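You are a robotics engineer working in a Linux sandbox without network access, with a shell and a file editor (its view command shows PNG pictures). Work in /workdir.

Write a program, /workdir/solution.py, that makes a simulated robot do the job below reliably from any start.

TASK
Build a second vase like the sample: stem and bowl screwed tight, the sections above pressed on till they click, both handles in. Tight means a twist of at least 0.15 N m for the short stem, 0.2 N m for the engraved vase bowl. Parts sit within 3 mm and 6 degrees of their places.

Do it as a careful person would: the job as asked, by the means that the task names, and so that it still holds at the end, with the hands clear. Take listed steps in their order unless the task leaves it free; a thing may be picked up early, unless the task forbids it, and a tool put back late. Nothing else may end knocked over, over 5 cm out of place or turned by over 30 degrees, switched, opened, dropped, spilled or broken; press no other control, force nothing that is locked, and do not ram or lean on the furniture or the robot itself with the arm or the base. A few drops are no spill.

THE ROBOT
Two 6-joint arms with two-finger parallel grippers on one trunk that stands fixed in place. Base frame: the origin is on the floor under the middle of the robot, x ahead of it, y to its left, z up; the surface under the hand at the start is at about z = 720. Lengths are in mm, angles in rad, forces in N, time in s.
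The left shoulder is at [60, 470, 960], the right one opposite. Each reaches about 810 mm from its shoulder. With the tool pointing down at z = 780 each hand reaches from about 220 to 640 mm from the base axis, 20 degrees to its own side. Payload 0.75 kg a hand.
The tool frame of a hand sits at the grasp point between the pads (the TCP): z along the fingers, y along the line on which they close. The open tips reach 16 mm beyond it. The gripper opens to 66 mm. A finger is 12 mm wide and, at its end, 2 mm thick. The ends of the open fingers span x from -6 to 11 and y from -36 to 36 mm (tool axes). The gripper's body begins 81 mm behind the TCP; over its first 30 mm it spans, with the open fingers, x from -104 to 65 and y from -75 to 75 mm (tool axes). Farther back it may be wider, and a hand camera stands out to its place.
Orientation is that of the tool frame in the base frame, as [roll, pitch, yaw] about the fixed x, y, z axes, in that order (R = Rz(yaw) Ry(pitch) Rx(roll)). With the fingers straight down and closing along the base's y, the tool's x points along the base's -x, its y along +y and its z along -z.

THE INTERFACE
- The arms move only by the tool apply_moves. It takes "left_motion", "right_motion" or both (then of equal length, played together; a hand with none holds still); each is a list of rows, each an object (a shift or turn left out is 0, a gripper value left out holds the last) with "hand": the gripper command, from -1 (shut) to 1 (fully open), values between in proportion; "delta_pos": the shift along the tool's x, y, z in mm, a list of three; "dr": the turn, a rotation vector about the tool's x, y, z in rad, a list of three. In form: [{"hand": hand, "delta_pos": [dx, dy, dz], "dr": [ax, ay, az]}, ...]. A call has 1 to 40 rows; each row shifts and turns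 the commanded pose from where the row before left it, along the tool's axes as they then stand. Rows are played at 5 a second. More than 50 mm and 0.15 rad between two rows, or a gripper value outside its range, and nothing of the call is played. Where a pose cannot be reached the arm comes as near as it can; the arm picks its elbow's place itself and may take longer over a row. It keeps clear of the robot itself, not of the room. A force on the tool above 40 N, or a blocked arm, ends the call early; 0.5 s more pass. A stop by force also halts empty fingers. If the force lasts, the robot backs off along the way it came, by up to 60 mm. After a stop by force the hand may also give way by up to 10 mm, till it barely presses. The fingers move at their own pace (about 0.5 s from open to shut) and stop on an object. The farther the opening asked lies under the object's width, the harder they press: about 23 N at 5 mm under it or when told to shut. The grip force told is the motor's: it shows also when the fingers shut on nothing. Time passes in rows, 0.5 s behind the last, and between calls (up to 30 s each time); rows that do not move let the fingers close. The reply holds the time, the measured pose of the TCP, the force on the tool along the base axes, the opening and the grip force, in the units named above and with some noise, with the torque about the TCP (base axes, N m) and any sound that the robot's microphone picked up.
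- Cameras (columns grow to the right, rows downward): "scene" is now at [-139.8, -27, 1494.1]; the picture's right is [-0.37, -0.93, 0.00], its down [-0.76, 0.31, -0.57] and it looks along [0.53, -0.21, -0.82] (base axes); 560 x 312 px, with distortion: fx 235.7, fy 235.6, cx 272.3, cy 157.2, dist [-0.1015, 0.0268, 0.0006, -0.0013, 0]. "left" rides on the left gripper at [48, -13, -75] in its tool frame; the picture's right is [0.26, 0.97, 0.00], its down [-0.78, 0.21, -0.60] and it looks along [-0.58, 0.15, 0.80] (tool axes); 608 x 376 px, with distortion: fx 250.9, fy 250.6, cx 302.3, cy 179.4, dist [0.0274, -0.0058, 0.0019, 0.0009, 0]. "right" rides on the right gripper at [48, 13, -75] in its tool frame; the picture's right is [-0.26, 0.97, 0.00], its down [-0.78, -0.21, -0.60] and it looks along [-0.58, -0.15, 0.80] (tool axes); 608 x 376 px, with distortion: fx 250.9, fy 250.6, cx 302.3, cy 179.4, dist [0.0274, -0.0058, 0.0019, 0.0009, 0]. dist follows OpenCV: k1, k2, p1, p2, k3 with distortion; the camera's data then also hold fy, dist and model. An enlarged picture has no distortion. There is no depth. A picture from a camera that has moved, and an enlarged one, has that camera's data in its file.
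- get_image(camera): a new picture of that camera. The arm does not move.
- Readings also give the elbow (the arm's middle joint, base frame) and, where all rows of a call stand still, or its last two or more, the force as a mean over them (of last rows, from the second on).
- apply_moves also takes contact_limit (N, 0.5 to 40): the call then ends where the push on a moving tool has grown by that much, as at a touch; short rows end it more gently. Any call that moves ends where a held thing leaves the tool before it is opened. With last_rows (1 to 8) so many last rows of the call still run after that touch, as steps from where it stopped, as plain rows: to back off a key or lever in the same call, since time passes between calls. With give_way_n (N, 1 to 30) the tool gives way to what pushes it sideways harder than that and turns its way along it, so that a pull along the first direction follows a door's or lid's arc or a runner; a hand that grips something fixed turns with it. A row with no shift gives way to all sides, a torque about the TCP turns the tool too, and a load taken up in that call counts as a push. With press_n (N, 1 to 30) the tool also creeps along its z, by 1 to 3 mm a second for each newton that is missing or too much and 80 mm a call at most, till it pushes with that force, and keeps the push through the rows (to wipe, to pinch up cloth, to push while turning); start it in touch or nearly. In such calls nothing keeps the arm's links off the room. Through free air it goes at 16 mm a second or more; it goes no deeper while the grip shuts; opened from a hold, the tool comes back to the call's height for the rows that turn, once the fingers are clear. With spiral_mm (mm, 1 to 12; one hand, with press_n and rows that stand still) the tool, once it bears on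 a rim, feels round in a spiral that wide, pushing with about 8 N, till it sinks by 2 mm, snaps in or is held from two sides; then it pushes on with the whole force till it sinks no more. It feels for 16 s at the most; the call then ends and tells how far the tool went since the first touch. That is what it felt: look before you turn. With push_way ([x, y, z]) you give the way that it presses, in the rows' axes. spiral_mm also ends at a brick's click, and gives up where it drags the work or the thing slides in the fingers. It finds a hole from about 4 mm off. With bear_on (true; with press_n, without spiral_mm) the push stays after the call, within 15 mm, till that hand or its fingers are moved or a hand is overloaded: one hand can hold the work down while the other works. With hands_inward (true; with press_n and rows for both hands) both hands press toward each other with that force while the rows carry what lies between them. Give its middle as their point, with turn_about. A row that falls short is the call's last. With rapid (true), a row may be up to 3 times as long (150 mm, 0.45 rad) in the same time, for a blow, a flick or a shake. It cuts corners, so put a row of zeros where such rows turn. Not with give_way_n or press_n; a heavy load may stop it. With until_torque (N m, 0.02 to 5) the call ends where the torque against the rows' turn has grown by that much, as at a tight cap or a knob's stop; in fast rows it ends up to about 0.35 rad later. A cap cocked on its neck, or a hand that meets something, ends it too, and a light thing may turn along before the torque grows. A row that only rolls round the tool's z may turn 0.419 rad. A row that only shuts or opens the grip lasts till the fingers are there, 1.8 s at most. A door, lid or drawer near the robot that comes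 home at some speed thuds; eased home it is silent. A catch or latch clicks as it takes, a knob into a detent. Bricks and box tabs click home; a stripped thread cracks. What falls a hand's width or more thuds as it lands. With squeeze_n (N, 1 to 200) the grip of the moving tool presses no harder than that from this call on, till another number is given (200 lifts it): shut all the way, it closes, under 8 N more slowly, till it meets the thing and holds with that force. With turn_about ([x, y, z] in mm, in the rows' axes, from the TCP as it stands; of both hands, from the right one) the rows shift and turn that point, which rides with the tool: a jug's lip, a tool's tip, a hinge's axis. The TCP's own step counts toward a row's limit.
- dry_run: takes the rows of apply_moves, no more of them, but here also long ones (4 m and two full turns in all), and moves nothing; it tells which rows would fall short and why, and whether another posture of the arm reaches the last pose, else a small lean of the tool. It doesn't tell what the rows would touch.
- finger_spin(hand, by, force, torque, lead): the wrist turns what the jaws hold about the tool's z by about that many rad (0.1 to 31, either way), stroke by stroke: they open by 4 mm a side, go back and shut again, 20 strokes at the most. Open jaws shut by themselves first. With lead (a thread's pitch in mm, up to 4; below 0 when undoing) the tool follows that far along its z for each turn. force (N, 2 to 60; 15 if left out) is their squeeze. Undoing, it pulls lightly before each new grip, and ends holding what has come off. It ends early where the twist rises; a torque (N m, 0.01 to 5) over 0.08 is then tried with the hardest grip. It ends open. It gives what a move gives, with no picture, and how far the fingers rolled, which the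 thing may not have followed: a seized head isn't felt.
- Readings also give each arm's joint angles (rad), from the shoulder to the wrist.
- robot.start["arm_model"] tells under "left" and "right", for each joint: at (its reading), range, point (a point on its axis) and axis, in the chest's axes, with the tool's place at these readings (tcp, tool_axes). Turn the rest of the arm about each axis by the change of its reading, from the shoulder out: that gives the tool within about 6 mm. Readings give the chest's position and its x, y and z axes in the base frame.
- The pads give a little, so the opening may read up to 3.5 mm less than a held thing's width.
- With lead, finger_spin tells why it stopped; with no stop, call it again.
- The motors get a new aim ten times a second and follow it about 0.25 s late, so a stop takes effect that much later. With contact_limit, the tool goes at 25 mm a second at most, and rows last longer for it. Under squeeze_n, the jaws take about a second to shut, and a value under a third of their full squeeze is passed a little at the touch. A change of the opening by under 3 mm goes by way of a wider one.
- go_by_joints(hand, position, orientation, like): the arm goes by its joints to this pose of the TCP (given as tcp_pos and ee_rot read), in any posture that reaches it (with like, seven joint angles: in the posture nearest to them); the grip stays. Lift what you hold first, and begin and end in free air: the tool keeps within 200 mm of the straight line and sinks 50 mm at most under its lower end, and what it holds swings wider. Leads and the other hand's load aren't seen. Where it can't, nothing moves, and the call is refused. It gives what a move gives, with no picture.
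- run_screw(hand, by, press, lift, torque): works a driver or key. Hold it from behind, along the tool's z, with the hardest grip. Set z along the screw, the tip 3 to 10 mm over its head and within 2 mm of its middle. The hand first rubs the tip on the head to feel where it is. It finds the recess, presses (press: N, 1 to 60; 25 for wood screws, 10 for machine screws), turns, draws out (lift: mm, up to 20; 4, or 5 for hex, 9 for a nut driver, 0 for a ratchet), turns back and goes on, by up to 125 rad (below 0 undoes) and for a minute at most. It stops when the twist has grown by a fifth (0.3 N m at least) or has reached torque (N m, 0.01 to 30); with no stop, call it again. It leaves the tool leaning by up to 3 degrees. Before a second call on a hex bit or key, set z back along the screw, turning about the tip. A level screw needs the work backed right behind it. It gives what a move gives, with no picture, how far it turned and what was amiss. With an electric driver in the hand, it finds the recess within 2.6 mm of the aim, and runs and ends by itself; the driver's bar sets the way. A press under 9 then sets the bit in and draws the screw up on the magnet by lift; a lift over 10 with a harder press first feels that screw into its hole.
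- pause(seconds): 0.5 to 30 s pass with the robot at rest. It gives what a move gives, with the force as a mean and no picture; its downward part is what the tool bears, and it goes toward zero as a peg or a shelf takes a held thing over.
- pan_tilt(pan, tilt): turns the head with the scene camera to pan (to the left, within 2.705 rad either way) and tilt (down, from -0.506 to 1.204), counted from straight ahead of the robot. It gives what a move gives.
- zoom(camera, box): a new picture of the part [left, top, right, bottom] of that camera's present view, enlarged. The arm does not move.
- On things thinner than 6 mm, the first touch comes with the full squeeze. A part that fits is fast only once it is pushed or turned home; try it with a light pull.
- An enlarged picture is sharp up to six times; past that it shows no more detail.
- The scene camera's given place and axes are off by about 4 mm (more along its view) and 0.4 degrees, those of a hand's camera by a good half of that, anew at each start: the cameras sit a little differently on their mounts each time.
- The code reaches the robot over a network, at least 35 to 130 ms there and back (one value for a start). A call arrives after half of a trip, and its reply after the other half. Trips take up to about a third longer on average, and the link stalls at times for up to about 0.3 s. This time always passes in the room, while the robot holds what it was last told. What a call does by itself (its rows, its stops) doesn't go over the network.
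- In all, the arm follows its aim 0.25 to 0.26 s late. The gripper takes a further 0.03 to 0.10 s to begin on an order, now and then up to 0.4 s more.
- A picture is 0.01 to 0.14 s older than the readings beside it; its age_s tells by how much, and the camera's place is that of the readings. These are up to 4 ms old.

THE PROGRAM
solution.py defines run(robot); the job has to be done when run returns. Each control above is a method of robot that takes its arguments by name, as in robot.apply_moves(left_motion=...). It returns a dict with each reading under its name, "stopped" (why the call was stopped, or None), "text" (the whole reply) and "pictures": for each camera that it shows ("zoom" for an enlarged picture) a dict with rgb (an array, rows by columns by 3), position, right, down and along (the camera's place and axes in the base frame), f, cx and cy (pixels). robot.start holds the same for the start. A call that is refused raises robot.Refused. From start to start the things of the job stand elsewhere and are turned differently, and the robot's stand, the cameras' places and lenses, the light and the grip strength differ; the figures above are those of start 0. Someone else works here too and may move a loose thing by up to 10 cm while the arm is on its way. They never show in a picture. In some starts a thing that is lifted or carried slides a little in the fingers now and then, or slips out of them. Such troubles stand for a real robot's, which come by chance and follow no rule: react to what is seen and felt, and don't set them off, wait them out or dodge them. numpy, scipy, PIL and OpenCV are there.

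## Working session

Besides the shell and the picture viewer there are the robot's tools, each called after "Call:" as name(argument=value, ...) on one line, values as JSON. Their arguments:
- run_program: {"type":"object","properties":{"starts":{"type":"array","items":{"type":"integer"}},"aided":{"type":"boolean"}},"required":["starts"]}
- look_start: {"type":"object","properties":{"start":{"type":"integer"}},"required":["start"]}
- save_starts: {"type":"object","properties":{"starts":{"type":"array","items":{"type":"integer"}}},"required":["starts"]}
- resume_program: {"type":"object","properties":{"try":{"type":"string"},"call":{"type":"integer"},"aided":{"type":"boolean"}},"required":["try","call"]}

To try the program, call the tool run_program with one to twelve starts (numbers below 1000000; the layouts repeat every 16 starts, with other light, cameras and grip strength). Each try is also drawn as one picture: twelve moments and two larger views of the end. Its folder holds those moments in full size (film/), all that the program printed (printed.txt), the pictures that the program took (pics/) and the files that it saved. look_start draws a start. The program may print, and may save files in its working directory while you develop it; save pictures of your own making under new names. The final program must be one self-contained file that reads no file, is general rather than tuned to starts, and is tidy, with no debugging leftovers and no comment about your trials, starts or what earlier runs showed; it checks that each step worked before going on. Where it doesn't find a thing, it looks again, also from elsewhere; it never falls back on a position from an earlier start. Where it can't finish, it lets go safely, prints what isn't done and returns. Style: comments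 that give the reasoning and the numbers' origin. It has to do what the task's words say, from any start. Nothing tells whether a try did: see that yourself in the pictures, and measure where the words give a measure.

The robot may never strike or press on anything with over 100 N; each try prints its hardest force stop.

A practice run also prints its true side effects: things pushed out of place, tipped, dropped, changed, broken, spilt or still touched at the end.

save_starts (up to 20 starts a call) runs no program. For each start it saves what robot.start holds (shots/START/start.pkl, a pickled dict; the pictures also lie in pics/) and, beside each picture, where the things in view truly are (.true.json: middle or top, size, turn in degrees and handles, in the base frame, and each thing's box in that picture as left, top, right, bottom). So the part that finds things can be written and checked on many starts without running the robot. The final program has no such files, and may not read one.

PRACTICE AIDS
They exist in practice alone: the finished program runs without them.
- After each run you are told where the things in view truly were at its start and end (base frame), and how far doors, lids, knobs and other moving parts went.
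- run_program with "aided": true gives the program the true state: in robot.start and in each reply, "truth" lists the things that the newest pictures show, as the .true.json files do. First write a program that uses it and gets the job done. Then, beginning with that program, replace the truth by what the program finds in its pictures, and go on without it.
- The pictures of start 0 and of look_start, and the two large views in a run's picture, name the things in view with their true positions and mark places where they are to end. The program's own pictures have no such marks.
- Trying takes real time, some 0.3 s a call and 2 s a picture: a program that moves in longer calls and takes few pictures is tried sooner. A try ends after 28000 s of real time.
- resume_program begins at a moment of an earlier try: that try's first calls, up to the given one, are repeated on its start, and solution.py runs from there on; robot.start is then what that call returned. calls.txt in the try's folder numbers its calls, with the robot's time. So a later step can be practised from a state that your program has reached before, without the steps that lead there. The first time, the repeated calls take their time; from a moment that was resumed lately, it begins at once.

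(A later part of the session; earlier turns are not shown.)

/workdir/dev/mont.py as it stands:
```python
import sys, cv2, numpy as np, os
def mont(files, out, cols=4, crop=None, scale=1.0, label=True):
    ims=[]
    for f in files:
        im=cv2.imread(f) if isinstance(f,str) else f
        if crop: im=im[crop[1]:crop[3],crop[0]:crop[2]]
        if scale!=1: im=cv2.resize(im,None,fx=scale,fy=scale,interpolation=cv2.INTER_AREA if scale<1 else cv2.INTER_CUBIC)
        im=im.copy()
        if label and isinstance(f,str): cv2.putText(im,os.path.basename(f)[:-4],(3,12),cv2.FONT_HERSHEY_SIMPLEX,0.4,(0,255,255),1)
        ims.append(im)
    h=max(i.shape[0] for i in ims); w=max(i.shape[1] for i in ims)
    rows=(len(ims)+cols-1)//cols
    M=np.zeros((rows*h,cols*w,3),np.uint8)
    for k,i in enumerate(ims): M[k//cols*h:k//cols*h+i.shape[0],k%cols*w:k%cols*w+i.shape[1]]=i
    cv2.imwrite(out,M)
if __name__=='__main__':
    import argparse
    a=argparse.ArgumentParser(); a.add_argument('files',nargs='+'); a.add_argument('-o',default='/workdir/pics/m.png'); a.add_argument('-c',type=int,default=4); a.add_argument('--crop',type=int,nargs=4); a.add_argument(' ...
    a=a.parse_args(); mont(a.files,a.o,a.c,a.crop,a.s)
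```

```bash
cd /workdir; sed -n 95,541p src/e_arm.py
```

```text
    side = np.hypot(balls[..., 0:1] - posts[:, 0], balls[..., 1:2] - posts[:, 1]) - posts[:, 2]
    above = balls[..., 2:3] - posts[:, 3]
    return np.where((side > 0) & (above > 0), np.hypot(side, above), np.maximum(side, above)).min(-1) - balls[..., 3]


def between_balls(first, second):
    """The least distance between two sets of balls, or between two stacks of sets."""
    first, second = first[..., :, None, :], second[..., None, :, :]
    return (np.linalg.norm(first[..., :3] - second[..., :3], axis=-1) - first[..., 3] - second[..., 3]).min((-1, -2))


def hand_balls(gap):
    return np.vstack([(FINGER_BALLS + [0, gap / 2, 0, 0]) * [1, side, 1, 1] for side in (1, -1)] + [HAND_BALLS])


def paced(path, step):
    """Postures along a path (its start left out) that are about `step` mm apart, and closer at both ends."""
    run = np.r_[0, np.cumsum(np.abs(np.diff(path, axis=0)) @ SWEEP)]
    part = np.linspace(0, 1, int(0.7 * run[-1] / step) + 4)[1:]
    eased = run[-1] * (0.5 * part + 0.5 * np.sin(part * math.pi / 2) ** 2)
    return np.transpose([np.interp(eased, run, joint) for joint in np.transpose(path)])


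class Arm:
    """One arm: its calibration, and moves that allow for its soft, sticky joints."""

    def __init__(self, cell, hand):
        self.cell, self.hand = cell, hand
        start = cell.robot.start
        self.chain = Chain(start, hand)
        self.offsets, self.base = np.zeros(6), np.zeros(3)      # true = read + offsets, then shifted by base
        self.sightings = []
        self.friction = np.c_[SAG, PLAY]
        self.doubt = np.array([np.diag([sag, 0.2 * play]) ** 2 for sag, play in zip(0.001 + 0.25 * np.abs(SAG), PLAY)])
        self.held, self.hold, self.width = None, None, 0.0      # the Thing in the fingers, its pose in the tool frame, the gap
        self.way = None                                         # in which the big joints last went while settling
        self.take(start)
        self.aim, self.command = self.q.copy(), self.chain.pose(self.q)
        self.mount = self.first_mount = inverse(self.command) @ View(start['pictures'][hand]).pose

    def take(self, reply):
        def value(name):
            return reply[f'{self.hand}_{name}']
        read = frame(value('tcp_pos'), Rotation.from_euler('xyz', value('ee_rot')).as_matrix())
        # Joints are read in steps of 0.1 degree, the TCP to 0.1 mm: together they tell more than either.
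        q = np.array(value('joint angles'))[JOINTS]
        T, J = self.chain.jacobian(q)
        weight = vec(0.15, 0.15, 0.15, 0.002, 0.002, 0.002) ** -2.0
        self.q = q + np.linalg.solve(J.T @ (J * weight[:, None]) + np.eye(6) / 0.0006 ** 2, J.T @ (weight * difference(read, T)))
        self.gap, self.shut, self.torque = value('finger_gap'), value('grasp_force') > 3, np.array(value('ft_torque'))
        if self.held is not None:
            self.held.pose = self.tool @ self.hold

    # -- where the tool truly is

    def tool_at(self, q):
        return frame(self.base) @ self.chain.pose(np.asarray(q) + self.offsets)

    @property
    def tool(self):
        return self.tool_at(self.q)

    def postures(self, poses, near=None, loosely=False):
        """The joint readings that put the tool truly at the poses; NaN if out of reach or near a singular posture.

        Plans keep a reserve, which the corrections on the spot (loosely) may use up.
        """
        stack = frame(-self.base) @ np.reshape(poses, (-1, 4, 4))
        q = self.chain.solve(stack, self.chain.guess(stack) if near is None else [near + self.offsets] * len(stack)) - self.offsets
        reserve, sideways = (0.04, 3.1) if loosely else (0.14, 1.6)
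        low = np.maximum(self.chain.range[:, 0], [-3.1, -3.1, 0.22 + reserve, -sideways, 0.16, -3.1]) + reserve
        high = np.minimum(self.chain.range[:, 1], [3.1, 3.1, 2.7, sideways, 3.1, 3.1]) - reserve
        return np.where(((q > low) & (q < high)).all(1, keepdims=True), q, np.nan).reshape(*np.shape(poses)[:-2], 6)

    def reach(self, poses, near=None):
        """The postures for poses that the arm is about to take."""
        q = self.postures(poses, near, loosely=True)
        if np.isnan(q).any():
            raise Trouble(f'the {self.hand} arm cannot reach its place')
        return q

    def learn(self):
        """Fits joint offsets, base and mount to the sightings: (posture, the hand camera's true pose, its covariance)."""
        prior = np.diag(vec(0.02, 0.02, 0.03, 0.06, 0.06, 0.08, 6, 6, 4, 0.5, 0.5, 0.4, 0.003, 0.003, 0.003) ** -2.0)
        x = np.r_[self.offsets, self.base, difference(self.mount, self.first_mount)]
        for _ in range(4):
            normal, right = prior.copy(), -prior @ x
            for q, seen, cov in self.sightings:
                tool = self.chain.pose(q + x[:6])
                expected = tool @ twist(x[9:], self.first_mount[:3, 3]) @ self.first_mount
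                J = np.c_[self.chain.jacobian(q + x[:6], expected[:3, 3])[1], np.eye(6)[:, :3], np.kron(np.eye(2), tool[:3, :3])]
                error = difference(seen, shifted(expected, x[6:9]))
                weight = np.linalg.inv(2 * cov + spread(0.7, 0.002))
                weight /= max(1.0, error @ weight @ error / 20) if len(self.sightings) > 2 else 1.0
                normal += J.T @ weight @ J
                right += J.T @ weight @ error
            x = x + np.linalg.solve(normal, right)
        self.offsets, self.base = x[:6], x[6:9]
        self.mount = twist(x[9:], self.first_mount[:3, 3]) @ self.first_mount

    # -- keeping clear

    def cover(self, gap=None):
        """Balls in the tool frame that cover the fingers, the hand and what it holds."""
        load = [] if self.held is None else [placed(shape.balls, self.hold @ place) for shape, place in self.held.pieces]
        return np.vstack([hand_balls(self.gap if gap is None else gap), *load])

    def balls(self, q, gap=None):
        """The same in the base frame (..., n, centre and radius), with those of the forearm."""
        T, points, _ = self.chain.links(np.asarray(q) + self.offsets)
        part = vec(0.2, 0.36, 0.55, 0.78, 1.0)[:, None]
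        centres = points[..., 4:5, :] * (1 - part) + points[..., 2:3, :] * part
        forearm = np.concatenate([centres, np.broadcast_to(vec(52, 50, 35, 35, 50)[:, None], centres.shape[:-1] + (1,))], -1)
        return np.concatenate([placed(self.cover(gap), T), forearm], -2) + [*self.base, 0]

    def room(self, q, posts, gap=None, low=False):
        """The least distance to the posts and to the cell's floor; if `low`, only the hand's body keeps off the table."""
        balls = self.balls(q, gap)
        bottoms, first = balls[..., 2] - balls[..., 3], 2 * len(FINGER_BALLS)
        height = bottoms[..., first:first + len(HAND_BALLS)] - TABLE - 6 if low else bottoms - self.cell.floor
        return np.minimum(distance(balls, posts).min(-1), height.min(-1))

    def apart(self, q, others):
        """The least distance to the other arm in its postures, less 15 mm for the doubt in both."""
        return between_balls(self.balls(q), self.other.balls(others, OPEN).reshape(-1, 4)) - 15

    def clearance(self, q, posts):
        return np.minimum(self.room(q, posts), self.apart(q, self.other.q))

    @property
    def other(self):
        return self.cell.arms['left' if self.hand == 'right' else 'right']

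    def between(self, a, b, step=12.0):
        """Postures from a (left out) to b, straight in the joints and about `step` mm apart."""
        sweep = np.abs(b - a) @ SWEEP
        count = int(0.7 * sweep / step) + 1
        return a + (b - a) * (np.arange(1, count + 1) / count)[:, None]

    def route(self, goal, posts):
        """Postures that lead to the goal, well clear of everything; None if there is no way."""
        ends = self.clearance(np.array([self.q, goal]), posts)

        def free(a, b, margin):
            path = self.between(a, b, 20.0)
            # Near its two ends a route may be as close to things as those ends are.
            away = [np.abs(path - end) @ SWEEP for end in (self.q, goal)]
            need = np.minimum(margin, np.minimum(ends[0] - 2 + 0.12 * away[0], ends[1] - 2 + 0.12 * away[1]))
            return (self.clearance(path, posts) > need).all()

        random = np.random.default_rng(0)
        for margin in (35.0, 22.0):
            if free(self.q, goal, margin):
                return [goal]
            vias = []
            for _ in range(260):
                # Vias lie round the direct way, mostly raised or drawn in toward the shoulder.
                via = self.q + (goal - self.q) * np.clip(random.uniform(-0.3, 1.3) + random.normal(0, 0.3, 6), 0, 1)
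                via += random.uniform(0, 1) * (vec(0, -0.5, 0.3, 0, 0.1, 0) + random.normal(0, 1, 6) * vec(0.2, 0.3, 0.4, 0, 0.3, 0.3))
                if (via > self.chain.range[:, 0] + 0.1).all() and (via < self.chain.range[:, 1] - 0.1).all() \
                        and via[4] > 0.3 and 0.4 < via[2] < 2.6 and self.tool_at(via)[2, 2] < -0.6:
                    vias.append(via)
            vias.sort(key=lambda v: norm(v - self.q) + norm(v - goal))
            first, last = [], []
            for via in vias:
                if self.clearance(via, posts) < margin:
                    continue
                leaves, arrives = free(self.q, via, margin), free(via, goal, margin)
                if leaves and arrives:
                    return [via, goal]
                if leaves or arrives:
                    (first if leaves else last).append(via)
            for a, b in sorted(((a, b) for a in first[:14] for b in last[:14]), key=lambda pair: norm(pair[0] - pair[1])):
                if free(a, b, margin):
                    return [a, b, goal]
        return None

    def skim(self, goal, posts):
        """Postures that carry the load to the goal low over the table, as one carries what may slip; None if there are none."""
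        poses = self.tool_at(np.vstack([self.q, self.between(self.q, goal, 8.0)]))      # they give the hand's turn
        (start, end), posts = poses[[0, -1], :3, 3], np.array(posts)
        part, ends = np.linspace(0, 1, len(poses))[:, None], distance(self.balls([self.q, goal]), posts).min(-1)
        choices = []
        for bulge in (0, 40, -40, 80, -80):
            line = start + (end - start) * part + bulge * unit(np.cross(UP, end - start)) * np.sin(math.pi * part)
            if bulge and not self.cell.among_kit(line[len(line) // 2]):
                continue
            poses[:, :3, 3] = line
            balls, run = placed(self.cover(), poses), np.r_[0, np.cumsum(np.linalg.norm(np.diff(line[:, :2], axis=0), axis=1))]
            margin = np.clip(np.minimum(ends[0] + 0.3 * run, ends[1] + 0.3 * (run[-1] - run)) - 1, 2, 16)
            # Each ball passes over the posts that it comes near, and keeps off the table as it does at the ends.
            side = np.maximum(np.hypot(balls[..., 0:1] - posts[:, 0], balls[..., 1:2] - posts[:, 1]) - posts[:, 2], 0)
            over = (balls[..., 3:] + margin[:, None, None]) ** 2 - side ** 2
            needed = np.where(over > 0, posts[:, 3] + np.sqrt(np.abs(over)), 0).max(-1)
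            needed = np.maximum(needed, np.minimum(balls[[0, -1], :, 2].min(0), TABLE + 40 + balls[0, :, 3]))
            heights = line[:, 2] + (needed - balls[..., 2]).max(1)
            heights[[0, -1]] = np.maximum(heights[[0, -1]], line[[0, -1], 2])
            poses[:, 2, 3] = (heights - 1.5 * np.abs(run[:, None] - run)).max(1)        # no steeper than 3 in 2
            path = np.vstack([self.q, self.postures(poses, loosely=True), goal])
            steps = np.abs(np.diff(path, axis=0))
            if (steps[:, 3:] < 0.5).all() and (distance(self.balls(path[1:-1]), posts).min(-1) > margin - 2).all() \
                    and self.apart(path, self.other.q).min() > min(self.apart([self.q, goal], self.other.q).min() - 5, 15):
                choices.append((steps @ SWEEP @ (self.tool_at(path[1:])[:, 2, 3] - TABLE), path))
        return min(choices, key=lambda choice: choice[0])[1] if choices else None

    # -- moving

    def play(self, poses, opening=None, **options):
        """Plays commanded poses as rows. The robot rounds rows to 0.1 mm and 0.01 degree, so they are rounded here."""
        rows = []
        for k, T in enumerate(poses):
            D = inverse(self.command) @ T
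            shift, turn = D[:3, 3].round(1), np.radians(np.degrees(rotvec(D[:3, :3])).round(2))
            self.command = self.command @ frame(shift, rot(turn))
            rows.append({'delta_pos': shift.tolist(), 'dr': turn.tolist()})
            if (len(poses) - 1 - k) % 4 == 0:
                aim = self.chain.solve(self.command[None], [self.aim])[0]
                self.aim = np.where(np.isnan(aim), self.aim, aim)
        if opening is not None:
            rows[0]['hand'] = float(np.clip(2 * opening / OPEN - 1, -1, 1))
        for i in range(0, len(rows), 40):
            reply = self.cell.call('apply_moves', **{self.hand + '_motion': rows[i:i + 40]}, **options)
            lost = self.held is not None and (self.gap < 0.6 * self.width or 'left the tool' in reply['text'])
            if lost:
                self.cell.miss(self.held)
                self.held = None
            if reply['stopped'] or 'short by' in reply['text']:
                self.resync()
                raise Trouble(f"the {self.hand} arm stopped: {reply['stopped'] or 'out of reach'}")
            if lost:
                raise Trouble(f'the {self.hand} hand lost its load')

    def shift(self, by, step=2.0):
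        """Shifts the tool without turning the command: such rows scatter by 0.3 mm, rows that turn by 1 mm."""
        joints = np.linalg.solve(self.chain.jacobian(self.q + self.offsets)[1], np.r_[by, 0, 0, 0])
        by, count = self.chain.jacobian(self.q)[1][:3] @ joints, int(norm(by) / step) + 1
        self.play([shifted(self.command, by * k / count) for k in range(1, count + 1)])

    def send(self, aims, **options):
        """Plays commanded postures, split where a row would be too long."""
        poses, self.way = [self.command], None
        for before, aim in zip([self.aim] + list(aims), aims):
            D = inverse(poses[-1]) @ self.chain.pose(aim)
            count = int(max(norm(D[:3, 3]) / 42, norm(rotvec(D[:3, :3])) / 0.135)) + 1
            poses += list(self.chain.pose(before + (aim - before) * (np.arange(1, count + 1) / count)[:, None]))
        self.play(poses[1:], **options)

    def follow(self, path, **options):
        """Takes the joints along a path of readings; each command leads its joint by the friction."""
        path = np.vstack([self.q, path])
        sag, play = self.friction.T
        slack, aims, run = np.clip(self.q - self.aim, sag - play, sag + play), [], np.zeros(6)
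        for before, q in zip(path, path[1:]):
            way = np.sign(q - before) * (np.abs(q - before) > 1e-4)
            run = np.where(way * run < 0, 0, run) + way * np.abs(q - before)
            wanted = np.where(way != 0, sag - way * play, slack)
            if np.abs(wanted - slack).max() > 0.008:    # take up the play first, so that all joints start together
                aims.append(before - wanted)
            slack = wanted
            aims.append(q - slack)
        self.send(aims + aims[-1:], **options)
        self.note_friction(run, norm((path[-1] - path[0])[1:3]))

    def note_friction(self, run, distance):
        """A Kalman step for sag and play of each joint that has just run one way."""
        self.doubt[:, 0, 0] += (0.6 * SAG * distance) ** 2 + 0.0004 ** 2
        for joint in np.flatnonzero(np.abs(run) > 0.005):
            row, doubt = vec(1, -np.sign(run[joint])), self.doubt[joint]
            gain = doubt @ row / (row @ doubt @ row + SCATTER[joint] ** 2)
            surprise = self.q[joint] - self.aim[joint] - row @ self.friction[joint]
            self.friction[joint] += gain * np.clip(surprise, -0.012, 0.012)
            self.doubt[joint] -= np.outer(gain, row @ doubt)

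    def resync(self):
        """Sets the command anew where the arm stands: no reading tells it after a call that ended early."""
        T = self.chain.pose(self.q - self.friction[:, 0])
        position, angles = T[:3, 3].round(1), Rotation.from_matrix(T[:3, :3]).as_euler('xyz').round(3)
        self.command = frame(position, Rotation.from_euler('xyz', angles).as_matrix())
        self.aim, self.way = self.q - self.friction[:, 0], None
        with contextlib.suppress(self.cell.robot.Refused):
            self.cell.call('go_by_joints', hand=self.hand, position=position.tolist(), orientation=angles.tolist(),
                           like=np.insert(self.q, 2, 0).tolist())

    def travel(self, goal, posts, **options):
        """Goes round the posts to a posture. False if there is no way."""
        loaded = self.held is not None
        path = self.skim(goal, posts) if loaded and not self.cell.missing else None
        if path is not None:
            self.follow(paced(path, 18), **options)
            return True
        if loaded and self.room(self.q, posts) < 0:
            self.rise(30)
        route = self.route(goal, posts)
        if route is not None:
            self.follow(np.vstack([paced(leg, 22 if loaded else 34) for leg in zip([self.q] + route, route)]), **options)
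        return route is not None

    def line(self, T, step):
        """Poses that lead straight to the pose T, about `step` mm apart."""
        start = self.tool
        way = difference(T, start)
        count = int(max(norm(way[:3]), 150 * norm(way[3:])) / step) + 1
        return [twist(way * k / count, start[:3, 3]) @ start for k in range(1, count + 1)]

    def glide(self, T, step=8.0):
        self.follow(self.reach(self.line(T, step), self.q))

    def retreat(self, by, step=8.0):
        """Shifts the tool away from something, as far as the arm reaches."""
        path = self.postures(self.line(shifted(self.tool, by), step), self.q, loosely=True)
        path = list(itertools.takewhile(lambda q: np.isfinite(q[0]), path))
        if path:
            self.follow(path)

    def rise(self, by, step=8.0):
        self.retreat(UP * by, step)

    def back_off(self, by=55):
        self.retreat(-by * self.tool[:3, 2])

    def settle(self, T, point=(0, 0, 0), within=0.6):
        """Brings a point of the tool (tool frame) over its place at the pose T, ready to go on straight down.

        The joints come in slowly from the side on which they will go on, so that no play is left to take up.
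        Returns how far beside its place the point is.
        """
        q, goal = self.reach(T, self.q), apply(T, point)
        J = self.chain.jacobian(q + self.offsets)[1]
        joints = np.linalg.inv(J)[:3, :3]       # of the three big joints, per mm of shift
        way = np.sign(joints @ -UP) * [0, 1, 1] + [1, 0, 0]
        for size in (1.0, 1.5, 2.1, 2.1, None):     # a longer run-up leaves more room to steer
            if self.way is not None and self.creep(goal, point, within, joints) or size is None:
                return norm((goal - apply(self.tool, point))[:2])
            lead = way * vec(0.005, 0.007 * size, 0.014 * size)
            lead -= joints @ UP * max(5 * size + np.linalg.solve(joints, lead)[2], 0)       # it ends 5 mm high at least
            lead = np.r_[lead, np.linalg.solve(J[3:, 3:], -J[3:, :3] @ lead)]
            self.follow([q - (1 + k / 5 / size) * lead for k in range(5, -1, -1)])
            self.way = way.copy()

    def creep(self, goal, point, within, joints):
        """Takes the point to the goal in small steps, give or take 2 mm of height. False if the arm has to back up.

        Each step slips by about 0.5 mm more or less than told. Shoulder and elbow only go on the way they came,
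        which costs height; the first joint may turn back through its play.
        """
        for _ in range(10):
            error = goal - apply(self.tool, point)
            if error[2] > 1.2:
                return False
            if norm(error[:2]) < within and error[2] > -2.5:
                return True
            part = 0.8 if norm(error) < 4 else 0.55
            aside = part * error * [1, 1, 0]
            sink = max(*(-(joints @ aside) / (joints @ -UP))[1:], -part * error[2] - 1.2 * (part == 0.8))
            if sink + error[2] > 1.2 or norm(aside) > 6:
                return False
            turn = (joints @ aside)[0]
            if turn * self.way[0] < -0.0005:
                self.way[0] *= -1
                aside += np.linalg.solve(joints, vec(self.way[0] * 1.7 * self.friction[0, 1], 0, 0))
            self.shift(aside - UP * sink, 1.0)
        return False

    def lower(self, by, stride, steer=0.0, lag=3.5):
        """Shifts straight down from a settled pose, `stride` mm to a call, and checks that nothing is in the way.

        steer: the slope with which it may make up for a sideways drift.
        lag: how far it may fall behind. Friction makes up to 3 mm, twice that where the elbow turns back; each mm more takes 2 N.
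        """
        start, told = self.tool[:3, 3], 0.0
        # Eased, the first joint won't slip on. Under a leaning tool the wrist would answer that with a swerve.
        rest = 0.4 * self.chain.jacobian(self.q)[1][:3, 0] * (self.q - self.aim)[0] * (self.tool[2, 2] < -0.95)
        rubs = [0.3, 0.6, 1.0, 1.5] * (self.held is not None)
        for _ in range(int(by / stride) + 6):
            gone = start - self.tool[:3, 3]
            step, aside = min(stride, 0.9 * (by - gone[2])), 0.8 * gone * [1, 1, 0]
            if step < 0.55:
                return
            self.shift(unit(aside) * min(norm(aside), steer * step) - UP * step + rest * (told == 0), max(stride / 4, 1.0))
            told += step
            while 0.92 * told - (sunk := start[2] - self.tool[2, 3]) > lag:
                if by - sunk < 2:
                    return
                if not rubs:
                    raise Trouble(f'something is in the way of the {self.hand} hand')
                self.stir(rubs.pop(0))

    def stir(self, force):
        """Pushes a load that is caught on the rim of its hole to all sides in turn, with so many N, while it bears down.

        The first joint pushes sideways, the wrist's pitch to and fro. The other joints keep up the downward push of about 4 N.
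        """
        J = self.chain.jacobian(self.q + self.offsets, self.held.place - self.base)[1]
        sag, play = self.friction.T
        middle = np.where(vec(1, 0, 0, 0, 1, 0), self.q - sag - 4 * J[2] / STIFFNESS, self.aim)
        reach = play + force * np.hypot(*J[:2]) / STIFFNESS
        self.send([middle + reach * vec(math.sin(angle), 0, 0, 0, math.cos(angle), 0) for angle in np.arange(11) * math.pi / 5]
                  + [middle] * 2)

    def touch_down(self):
        """Shifts down till the hand lags 3 mm behind, which takes about 6 N: its load stands."""
        start = self.tool[2, 3]
        for k in range(1, 8):
            self.shift(-UP * 2.5)
            if 2.5 * k - (start - self.tool[2, 3]) > 3:
                return
        raise Trouble(f'the {self.hand} hand does not meet the table')

    def close_on(self, thing, width, squeeze=FULL):
        """Shuts the fingers on a thing and checks that they stopped at its width."""
        self.play([self.command] * (4 if squeeze == FULL else 9), 0, squeeze_n=squeeze)
        if not 0.6 * width < self.gap < width + 4.5:
            raise Trouble(f'the fingers stopped at {self.gap:.0f} mm instead of {width:.0f}')
        self.held, self.width = thing, self.gap
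        self.carry(thing.pose)

    def carry(self, pose):
        """Notes the pose at which the load is now."""
        self.held.pose, self.hold = pose, inverse(self.tool) @ pose

    @property
    def askew(self):
        """Whether the load is held so far from its top that it cannot be stood on the table."""
        return self.hold[2, 2] > -0.45

    def let_go(self, opening):
        self.held = None
        self.play([self.command] * 4, min(opening, OPEN))

    def press(self, force, rows=2):
        """Presses down with what the hand holds, by commanding the soft joints beyond where they stand.

        Friction swallows about 5 N of the force.
        """
        J = self.chain.jacobian(self.q + self.offsets, self.held.place - self.base)[1]
        aim = self.q - self.friction[:, 0] - J[2] * force / STIFFNESS
        self.send([self.aim + (aim - self.aim) * min(k / rows, 1) for k in range(1, rows + 2)])

    def roll(self, angle):
        count = int(abs(angle) / 0.4) + 1
        self.play([self.command @ frame(R=rot([0, 0, angle * k / count])) for k in range(1, count + 1)])

    def orbit(self, angle, sink=0.0):
        """Turns the hand about the line between the middles of its pads, while it sinks by so many mm."""
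        count = int(abs(angle) / 0.14) + 1
        self.play([shifted(self.command @ twist(vec(0, 0, 0, 0, 0, angle * k / count), vec(PAD, 0, 0)), -UP * sink * k / count)
                   for k in range(1, count + 1)])
```

```bash
cd /workdir; export OMP_NUM_THREADS=1 OPENBLAS_NUM_THREADS=1; cat dev/t40.py; cat dev/pic.py; cat dev/replay.py; cat dev/wrap.py; cat dev/drops.py
```

```text
import sys,time; run,step,name=sys.argv[1:4]; groups=[[int(k) for k in g.split(',')] for g in sys.argv[4:]]; sys.argv=['x',run,step]
exec(open('/workdir/dev/pic.py').read())
th=job.things.pop(name)
T=[t for k in groups[0] for t in R[k][2].get('truth',[]) if NAMES.get(t['name'])==name]; print('truth',[(t['centre'],t['yaw'],t.get('tilt')) for t in T[:1]])
for i,ks in enumerate(groups):
    vs=[view(k) for k in ks]; t=time.time()
    c=sorted(candidates(vs,th.pieces,job.standing(),job.searched,True,False),key=lambda m:-m[0])
    print(ks,[tell(*x) for x in c[:4]],'%.0fs'%(time.time()-t))
    if c:
        v=best_view(vs,c[0][1],job.scenery()); cv2.imwrite(OUT+'/%s%d.jpg'%(name,i),overlay(v,c[0][1].bodies(),str(ks)))
# helpers to rebuild recorded views: exec this after setting sys.argv=['x',RUN,STEP]
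exec(open('/workdir/dev/replay.py').read().replace("if __name__=='__main__': go()",""))
n,state=D['states'][int(sys.argv[2])]; job=CUR[0]=thaw(Fake(n),state); OUT=os.environ.get('OV','/tmp/ov'); shutil.rmtree(OUT,ignore_errors=True); os.makedirs(OUT)
R={r[0]:r for r in D['replies']}
def view(k):
    r=R[k][2]; name,p=list(r['pictures'].items())[0]; p={**p,'rgb':cv2.imdecode(p['rgb'],1)}
    last=[x for x in D['replies'] if x[0]<=k and not isinstance(x[2],str) and 'left_tcp_pos' in x[2]][-1][2]
    cam='scene' if p['position'][2]>1400 else min(job.arms,key=lambda h:norm(np.array(last[h+'_tcp_pos'])-p['position']))
    v=View(p,None,job.greys[cam]); v.index=k
    if cam=='scene': v.pose=job.head_error@v.pose
    else:
        arm=job.arms[cam]; arm.take(last); v.pose=arm.tool@arm.mount; v.fingers=[Body(fingers(arm.gap),inverse(arm.mount))]
    return v
def tell(m,th): return '%.2f %s tilt %d head %d'%(m,th.middle.round().tolist(),round(math.degrees(math.acos(min(th.pose[2,2],1)))),round(math.degrees(heading(th.pose[:3,2]))))
# replay.py RUN FIRST [LAST] [own]: replays steps offline against the recorded replies; overlays go to /tmp/ov
import sys,glob,pickle,os,shutil
os.environ['OMP_NUM_THREADS']=os.environ['OPENBLAS_NUM_THREADS']='1'
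folder=glob.glob('/workdir/runs/%s'%(sys.argv[1].rstrip('/') if 'start' in sys.argv[1] else sys.argv[1]+'*'))[0]
src=open(folder+'/solution.py').read() if 'own' in sys.argv else ''.join(open(f).read() for f in sorted(glob.glob('/workdir/src/[a-z]_*.py'))+['/workdir/dev/wrap.py'])
open('/tmp/_replay%s.py' % os.environ.get('OV','')[-1:] + '','w').write(src); exec(compile(src,'/tmp/_replay%s.py' % os.environ.get('OV','')[-1:] + '','exec'))
D=pickle.load(open(folder+'/replay.pkl','rb'))
if 'replies' not in D:
    D['replies']=[]
    with open(folder+'/replay.stream','rb') as f:
        while f.peek(1): D['replies'].append(pickle.load(f))
class Diverged(BaseException): pass
class Fake:
    class Refused(Exception): pass
    def __init__(s,n): s.start=D['start']; s.queue=[r for r in D['replies'] if r[0]>n]
    def __getattr__(s,name):
        def f(**kw):
            if not s.queue or s.queue[0][1]!=name: raise Diverged(name,s.queue[0][:2] if s.queue else None)
            _,_,r=s.queue.pop(0)
            if isinstance(r,str): raise s.Refused(r)
            return {**r,'pictures':{k:{**p,'rgb':cv2.imdecode(p['rgb'],1)} for k,p in r['pictures'].items()}}
        return f
def go():
    global STATE,LAST,OUT
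    first=int(sys.argv[2]); n,STATE=D['states'][first]; LAST=int(sys.argv[3]) if len(sys.argv)>3 and sys.argv[3].isdigit() else first+1
    OUT=os.environ.get('OV','/tmp/ov'); shutil.rmtree(OUT,ignore_errors=True); os.makedirs(OUT)
    try: run(Fake(n))
    except Diverged as e: print('diverged',e)
if __name__=='__main__': go()


# ================================================================ development wrapper
import pickle, io, base64, zlib, sys, time, traceback
np.set_printoptions(precision=2, suppress=True, linewidth=200)
NAMES={'vase foot':'foot','black foot bead':'bead','short stem':'stem','engraved vase bowl':'bowl','copper band':'band','lugged shoulder':'shoulder','copper collar':'collar','black neck':'neck','round knop':'knop','fluted mouth':'mouth','handle block':'block','sample vase':'sample','sample sign':'sign'}
STD = ('time_s', 'left_', 'right_', 'chest', 'head pan')
LOG, STATE, OUT, CUR = [], None, '.', [None]
class REPLIES:
    def append(x):
        if OUT == '.':
            with open('replay.stream', 'ab') as f: pickle.dump(x, f)
def log(*a):
    j = CUR[0]; LOG.append('%4d %4.0f ' % (j.ncalls, j.now) + ' '.join(str(x) for x in a))
def extra(r): return ' | '.join(l for l in r['text'].split('\n') if not l.startswith(STD) and 'joints allow' not in l)
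def _registry(robot):
    reg = {'robot': robot}
    reg.update({'class ' + k: v for k, v in globals().items() if isinstance(v, type) and v.__module__ == Arm.__module__})
    reg.update({'shape ' + k: v for k, v in SHAPES.items()})
    reg.update({'const ' + k: v for k, v in globals().items() if isinstance(v, Shape)})
    return reg
def freeze(job):
    ids = {id(v): k for k, v in _registry(job.robot).items()}
    class P(pickle.Pickler):
        def persistent_id(s, o):
            if isinstance(o, np.ndarray) and o.size > 100000: return 'blank %s' % ' '.join(map(str, o.shape))
            return ids.get(id(o))
    f = io.BytesIO(); P(f).dump(job)
    return base64.b64encode(zlib.compress(f.getvalue())).decode()
def thaw(robot, state):
    reg = _registry(robot)
    class U(pickle.Unpickler):
        def persistent_load(s, k): return np.zeros([int(x) for x in k.split()[1:]], np.float32) if k.startswith('blank') else reg[k]
    job = U(io.BytesIO(zlib.decompress(base64.b64decode(state)))).load()
    if not hasattr(job, 'outline'):
        job.outline = ConvexHull([p[:2] for p in job.vacated] + [t.place[:2] for t in job.things.values()]) if job.step else None
    for a in job.arms.values(): a.__dict__.setdefault('shut', False); a.__dict__.setdefault('force', np.zeros(3))
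    return job
def overlay(view, bodies, text):
    im = np.ascontiguousarray(np.clip(view.rgb, 0, 255).astype(np.uint8)[:, :, ::-1])
    for b in bodies:
        if b.drawn:
            o = Outline(view, b, bodies, 7)
            for p, k in zip(o.uv, o.rim): cv2.circle(im, tuple(int(x) for x in p * 16), 14, (0, 255, 0) if k else (255, 0, 255), -1, cv2.LINE_AA, 4)
    if view.pose[2, 1] > 0: im = np.ascontiguousarray(im[::-1, ::-1])
    cv2.putText(im, text, (3, 14), 0, 0.5, (0, 255, 255), 1)
    return im
_fit = fit
def fit(views, bodies, reaches):
    counts = _fit(views, bodies, reaches); who = sys._getframe(1).f_code.co_name; j = CUR[0]
    if who in ('pin_down', 'track'): who = sys._getframe(2).f_code.co_name
    if j is not None and who not in ('candidates', 'lug_error'):
        j.counts = counts; j.fitted = (views, bodies)
        if OUT != '.':
            for view, _ in views[:2]:
                name = '%04d_%s' % (getattr(view, 'index', 0), who)
                cv2.imwrite('%s/%s.jpg' % (OUT, name), overlay(view, bodies, name + ' %.2f' % share(counts)))
    return counts
_pin_down = pin_down
def pin_down(view, thing, others):
    match = _pin_down(view, thing, others); len(view) > 1 and CUR[0] and CUR[0].__dict__.setdefault('joint', []).append((match, thing.pose[2, 2])); CUR[0] and setattr(CUR[0], 'match', match)
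    if sys._getframe(2).f_code.co_name == 'draw_handle': log('      block match %.2f' % match, 'z %.0f' % (thing.place[2] - TABLE))
    return match
_track = track
def track(view, bodies, P, reach):
    match, motion = _track(view, bodies, P, reach)
    if sys._getframe(1).f_code.co_name == 'disagreement': log('      track %.2f' % match, apply(motion, P) - P, np.degrees(rotvec(motion[:3, :3])).round(1))
    return match, motion
class DArm(Arm):
    def take(s, reply):
        Arm.take(s, reply); s.force = np.array(reply[s.hand + '_wrist_force'])
    def settle(s, T, point=(0, 0, 0), within=0.6):
        n = s.cell.ncalls; r = Arm.settle(s, T, point, within); e = apply(T, point) - apply(s.tool, point)
        log('      settle', s.cell.ncalls - n, 'calls', e, np.degrees(difference(T, s.tool)[3:]).round(1), 'elbow %.2f' % s.q[2]); return r
    def lower(s, by, stride, **k):
        T = s.tool
        try: Arm.lower(s, by, stride, **k)
        finally: log('      lower %.1f' % by, s.tool[:3, 3] - T[:3, 3] + UP * by, 'F', s.force)
    def stir(s, force):
        z = s.tool[:3, 3]; Arm.stir(s, force); log('      stir', force, s.tool[:3, 3] - z, 'F', s.force)
    def close_on(s, thing, width, squeeze=FULL):
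        try: Arm.close_on(s, thing, width, squeeze)
        finally: log('      close gap', s.gap, 'of', width, 'hold', s.hold[:3, 3] if s.held else None)
    def skim(s, goal, posts):
        path = Arm.skim(s, goal, posts)
        if path is None: log('      skim none')
        else:
            z = (s.tool_at(path) @ s.hold)[:, 2, 3] - TABLE; log('      skim', len(path), 'load height %.0f max %.0f end %.0f' % (z[0], z.max(), z[-1]))
        return path
    def press(s, force, rows=2):
        z = s.tool[:3, 3]; Arm.press(s, force, rows)
        if force: log('      press', force, s.tool[:3, 3] - z, 'F', s.force)
    def orbit(s, angle, sink=0.):
        z = s.tool[:3, 3]; Arm.orbit(s, angle, sink); log('      orbit %.1f' % angle, s.tool[:3, 3] - z, 'F', s.force, 'tz', s.torque[2], 'gap', s.gap)
    def touch_down(s):
        z = s.tool[:3, 3]; Arm.touch_down(s); log('      touch', s.tool[:3, 3] - z, 'F', s.force)
    def learn(s):
        Arm.learn(s); res = [difference(seen, s.tool_at(q) @ s.mount) for q, seen, _ in s.sightings]
        log('   learn', s.hand, len(res), 'offs', np.degrees(s.offsets).round(1), 'base', s.base.round(1), 'res', np.array([norm(r[:3]) for r in res]).round(1))
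class DJob(Job):
    def __init__(s, robot):
        s.ncalls, s.now, s.true, s.step = 0, 0., {}, 0; CUR[0] = s; s.note(robot.start.get('truth'))
        Job.__init__(s, robot)
        for arm in s.arms.values(): arm.__class__ = DArm
    def __getstate__(s): return {k: v for k, v in s.__dict__.items() if k not in ('fitted',)}
    def note(s, truth):
        for t in truth or []: s.true[NAMES.get(t['name'], t['name'])] = t
    def call(s, name, **kw):
        s.ncalls += 1
        try: r = Job.call(s, name, **kw)
        except s.robot.Refused as e:
            REPLIES.append((s.ncalls, name, str(e))); log('#', name, 'REFUSED', e); raise
        s.note(r.get('truth')); s.now = r.get('time_s', s.now)
        if OUT == '.':
            REPLIES.append((s.ncalls, name, {**r, 'pictures': {k: {**p, 'rgb': cv2.imencode('.png', np.asarray(p['rgb']), [cv2.IMWRITE_PNG_COMPRESSION, 1])[1]} for k, p in r.get('pictures', {}).items() if name in ('zoom', 'get_image')}}))
        if 'left_tcp_pos' in r and extra(r): log('#', name, extra(r)[:300])
        return r
    def look(s, camera, at=None, span=30.):
        v = Job.look(s, camera, at, span); v.index = s.ncalls
        return v
    def err(s, name):
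        t = s.true.get(name)
        return (s.things[name].place[:2] - t['centre'][:2]).round(1) if t and name in s.things else ''
    def confirm(s, name, views):
        P = s.things[name].place; ok = Job.confirm(s, name, views)
        log('   confirm', name, ok, 'match %.2f' % s.match, 'moved', (s.things[name].place - P).round(1) if ok else '', 'err', s.err(name)); return ok
    def seek_on_top(s, views):
        before = set(s.missing); Job.seek_on_top(s, views); log('   on top', before - set(s.missing), 'match %.2f' % getattr(s, 'match', 0))
    def disagreement(s, taker, error, reach):
        e = Job.disagreement(s, taker, error, reach); P = taker.other.held.middle
        log('      disagree', apply(e, P) - P, np.degrees(rotvec(e[:3, :3])).round(1), 'change', apply(e, P) - apply(error, P), 'last %.2f' % share(s.counts), s.counts[-1]); return e
    def seek(s, views, near=None):
        before = set(s.missing); s.joint = []; Job.seek(s, views, near)
        if s.joint: log('   joint', len(views), 'views', ' '.join('%.2f@%.0f' % (m, math.degrees(math.acos(min(c, 1)))) for m, c in sorted(s.joint)[::-1][:7]))
        if before: log('   seek found', [(n, s.things[n].middle.round().tolist(), 'tilt %.0f' % math.degrees(math.acos(min(s.things[n].pose[2, 2], 1)))) if len(before) < 5 else n for n in before - set(s.missing)], 'missing', list(s.missing))
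    def examine(s, name):
        log('  examine', name, {k: v for k, v in s.true.get(name, {}).items() if k in ('centre', 'tilt', 'yaw')}); Job.examine(s, name)
    def lug_error(s):
        e = Job.lug_error(s); log('   lug error %.2f' % e); return e
    def meeting(s, name, giver, *a):
        r = Job.meeting(s, name, giver, *a)
        if giver.held is not None: log('   meeting cost %.1f' % r[0], r[1] is not None and r[1][:3, 3], r[1] is not None and r[1][:3, 2])
        return r
    def hand_over(s, name):
        log('  hand_over', name, 'from', s.holder(name).hand); Job.hand_over(s, name)
    def survey(s):
        Job.survey(s); log('   errors', ' '.join('%s %s' % (n, s.err(n)) for n in s.things), 'head', difference(s.head_error @ s.lenses['scene'].pose, s.lenses['scene'].pose)[:3])
    def choose_site(s):
        site = Job.choose_site(s); log('   site', site, 'from', s.vase.place); return site
    def seize(s, name, grasp, *a):
        log('  take', name, grasp.arm.hand, 'lean %.2f cost %.1f' % (-math.asin(grasp.tool[2, 0]), grasp.cost)); Job.seize(s, name, grasp, *a)
    def put(s, name, goals):
        Job.put(s, name, goals); log('  put', name, s.things[name].place)
    def regard(s, arm):
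        H = arm.hold; Job.regard(s, arm); d = difference(arm.hold, H); log('      regard %.2f' % share(s.counts), d[:3], np.degrees(d[3:]).round(1))
    def watch(s, arm, P, busy):
        q = arm.q; ok = Job.watch(s, arm, P, busy); eye = apply(arm.tool, arm.mount[:3, 3])
        log('   watch', arm.hand, ok, 'moved' if norm(q - arm.q) > 0.02 else 'stays', 'far %.0f slope %.2f' % (norm(eye - P), unit(eye - P)[2])); return ok
    def observe(s, arm, joint, first=False):
        V, H, n = s.vase.pose, arm.hold, len(s.vase.pieces); pose = None
        try: pose = Job.observe(s, arm, joint, first)
        finally:
            c = s.counts; side = s.fitted[0][-1][0]; d = (side.pose @ inverse(arm.other.tool @ arm.other.mount)); P = apply(V, joint)
            txt = 'vase %d:%.2f' % (c[:n, 0].sum(), share(c[:n])) + ' top %d:%.2f' % (c[n - 1, 0], share(c[n - 1])) + ' fing %.2f' % share(c[n])
            if arm.held is not None: txt += ' part %d:%.2f slid %s' % (c[n + 1, 0], share(c[n + 1]), (arm.hold - H)[:3, 3].round(1))
            txt += ' vase %s cam %s' % ((apply(s.vase.pose, joint) - P).round(1), (apply(d, P) - P).round(1))
            if pose is not None:
                rel = inverse(s.vase.pose) @ pose; lat = s.vase.pose[:3, :3] @ ((rel[:3, 3] - joint) * [1, 1, 0])
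                txt += ' rel %s z %.1f tilt %.1f' % (lat[:2], rel[2, 3], math.degrees(norm(swing(rel[:3, 2], UP))))
            log('    observe', 'first' * first, txt)
        return pose
    def recover(s, keep):
        log(' RECOVER')
        try: Job.recover(s, keep)
        finally:
            for n in s.missing: log('   truth of missing', n, {k: v for k, v in s.true.get(n, {}).items() if k != 'box'})
    def persist(s, step, *args):
        def logged(*a):
            try: return step(*a)
            except (Trouble, s.robot.Refused) as t:
                log(' TROUBLE', t, ' < '.join(f.name for f in traceback.extract_tb(t.__traceback__)[::-1][:6])); print(s.ncalls, step.__name__, args, end=' '); raise
        Job.persist(s, logged, *args)
def run(robot):
    t0 = time.time(); job = CUR[0] = DJob(robot) if STATE is None else thaw(robot, STATE); states = {}
    start = {k: v for k, v in robot.start.items()}
    try:
        steps = job.steps()
        for k in range(job.step, min(len(steps), LAST)):
            job.step = k; states[k] = (job.ncalls, freeze(job)); log('STEP', k, steps[k][0], 'real %.0f' % (time.time() - t0))
            try: job.persist(*steps[k][1:])
            except Trouble:
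                job.give_up(); print('Not done: ' + '; '.join(what for what, *_ in steps[k:])); return
        job.step = k + 1; states[k + 1] = (job.ncalls, freeze(job))
        print('The vase is built.' if LAST >= len(steps) else 'stopped')
    except Exception:
        print(traceback.format_exc()[-900:])
    finally:
        log('END real %.0f cpu %.0f' % (time.time() - t0, time.process_time())); print(LOG[-1])
        open(OUT + '/log.txt', 'w').write('\n'.join(LOG) + '\n')
        if OUT == '.': pickle.dump(dict(start=start, states=states), open('replay.pkl', 'wb'))
LAST = 99

# ---- practice only: lets parts fall on purpose, somewhere along the way
_travel = Arm.travel
def _drops(s):
    if not hasattr(s, 'drops'):
        rng = s.chance = np.random.default_rng(int(10 * abs(sum(s.robot.start['left_tcp_pos']))))
        s.drops = [[12], [13], [13], [12, 13]][rng.integers(4)] + [0] * (rng.random() < 0.3) + [int(rng.integers(1, 10))] * (rng.random() < 0.6)
        s.drops = [k - 2 * (k > 9) for k in s.drops]; print('drops', s.drops)
    return s.drops
def _dropping(s, goal, posts, **k):
    c = s.cell; drops = _drops(c)
    if s.held is not None and s.held.shape is not BLOCK and not s.askew and 'foot' in c.things:
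        n = 0 if s.held is c.vase else len(c.vase.pieces)
        if n in drops and (n == 0 or s.held.shape is (HANDLE if n > 9 else SHAPES[ORDER[n]])):
            path = s.skim(goal, posts)
            if path is not None:
                drops.remove(n); path = paced(path, 18); thing = s.held
                s.follow(path[:max(int(len(path) * c.chance.uniform(0.25, 0.85)), 2)])
                log(' DROP', n, thing.place.round(), 'vase', c.vase.place.round()); s.let_go(OPEN); c.miss(thing); c.call('pause', seconds=2)
                raise Trouble('dropped on purpose')
    return _travel(s, goal, posts, **k)
Arm.travel = _dropping
```

```bash
cd /workdir; export OMP_NUM_THREADS=1 OPENBLAS_NUM_THREADS=1; mkdir -p /tmp/ov; rm -f /tmp/ov/*; time OV=/tmp/ov python3 dev/t40.py 036_start55 11 knop 542,544,546 542 544 546 549 2>&1 | tail -70; ls /tmp/ov
```

```text
truth [([550.0, 111.0, 734.0], -72.0, 0)]
[542, 544, 546] ['0.70 [551.0, 116.0, 729.0] tilt 129 head 75', '0.65 [553.0, 114.0, 729.0] tilt 128 head 4', '0.65 [551.0, 116.0, 729.0] tilt 131 head 62', '0.63 [548.0, 116.0, 730.0] tilt 131 head 131'] 4s
[542] ['0.50 [555.0, 113.0, 730.0] tilt 125 head -42', '0.50 [551.0, 114.0, 731.0] tilt 133 head -155', '0.50 [551.0, 113.0, 730.0] tilt 125 head -132', '0.49 [553.0, 111.0, 728.0] tilt 128 head -91'] 2s
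[544] ['0.73 [550.0, 116.0, 729.0] tilt 134 head 92', '0.70 [551.0, 116.0, 729.0] tilt 129 head 75', '0.65 [553.0, 114.0, 729.0] tilt 128 head 4', '0.65 [551.0, 116.0, 729.0] tilt 131 head 62'] 2s
[546] ['0.10 [598.0, 10.0, 734.0] tilt 94 head -143', '0.09 [605.0, -32.0, 733.0] tilt 135 head -161', '0.08 [601.0, 3.0, 736.0] tilt 72 head -77', '0.08 [596.0, 11.0, 735.0] tilt 102 head -126'] 1s
[549] ['0.79 [552.0, 113.0, 734.0] tilt 1 head -122', '0.77 [549.0, 113.0, 729.0] tilt 124 head -178', '0.74 [550.0, 112.0, 729.0] tilt 124 head -154', '0.74 [550.0, 113.0, 729.0] tilt 126 head 173'] 2s
0542_pin_down.jpg
0544_pin_down.jpg
0546_pin_down.jpg
0549_pin_down.jpg
knop0.jpg
knop1.jpg
knop2.jpg
knop3.jpg
knop4.jpg
real	0m13.133s
user	0m12.867s
sys	0m0.172s
```

```bash
cd /workdir; python3 dev/mont.py /tmp/ov/knop1.jpg /tmp/ov/knop2.jpg /tmp/ov/knop3.jpg /tmp/ov/knop4.jpg -c 2 -s 1; grep -n "knop\|TROUBLE\|joint" runs/036_start55/log.txt | head -50
```

```text
2:  13   19    seek found ['stem', 'shoulder', 'collar', 'mouth', 'sign', 'foot', 'sample', 'bead', 'bowl', 'knop', 'neck', 'band', 'block'] missing []
17:  40  133    errors sample [3.8 0.6] block [2.1 1.3] sign [0.3 1.9] stem [1.6 1.7] foot [1.6 1.7] neck [2.4 2.4] band [1.9 2.6] collar [1.5 3.1] bead [2.1 1.8] bowl [1.9 2. ] shoulder [2.9 4.2] knop [1.3 1.9] mouth [1.6 2.6] head [ 2.61 -0.49  0.94]
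29:  59  179   take knop left lean -0.00 cost 1.7
30:  61  185    confirm knop True match 0.75 moved [-0.8 -0.5  2.3] err [0.5 1.4]
37:  80  219   put knop [489.24 150.16 720.  ]
226: 528 1006 STEP 11 put on the knop real 1296
227: 528 1006   take knop left lean -0.00 cost 0.0
228: 530 1011    confirm knop False match 0.00 moved  err 
229: 530 1011  TROUBLE the knop is not where it was seize < seize < take < fetch < add < logged
236: 539 1031    seek found [('knop', [551.0, 114.0, 735.0], 'tilt 97')] missing []
237: 539 1031   examine knop {'centre': [550.0, 111.0, 734.0], 'yaw': -72.0, 'tilt': 0}
238: 546 1063    joint 3 views 0.37@125 0.36@126 0.34@127 0.31@125 0.29@131 0.29@123 0.29@125
239: 546 1063    seek found [('knop', [556.0, 114.0, 730.0], 'tilt 125')] missing []
240: 546 1063   take knop left lean -0.76 cost 4.3
241: 549 1082    confirm knop True match 0.47 moved [-0.9 -2.  -0.7] err [-6.9  2.9]
245: 565 1110   hand_over knop from left
271: 622 1231  TROUBLE something is in the way of the right hand lower < lower < insert < add < logged
273: 623 1233   hand_over knop from right
285: 641 1281  TROUBLE the fingers stopped at 34 mm instead of 29 close_on < close_on < hand_over < hand_over < retrieve < fetch
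302: 680 1357  TROUBLE the part does not come to rest over its place insert < add < logged
304: 681 1360   hand_over knop from right
316: 699 1415  TROUBLE the fingers stopped at 38 mm instead of 29 close_on < close_on < hand_over < hand_over < retrieve < fetch
323: 711 1458  TROUBLE the pictures do not show the vase and its part where they should be observe < observe < insert < add < logged
333: 739 1514  TROUBLE the pictures do not show the vase and its part where they should be observe < observe < insert < add < logged
```

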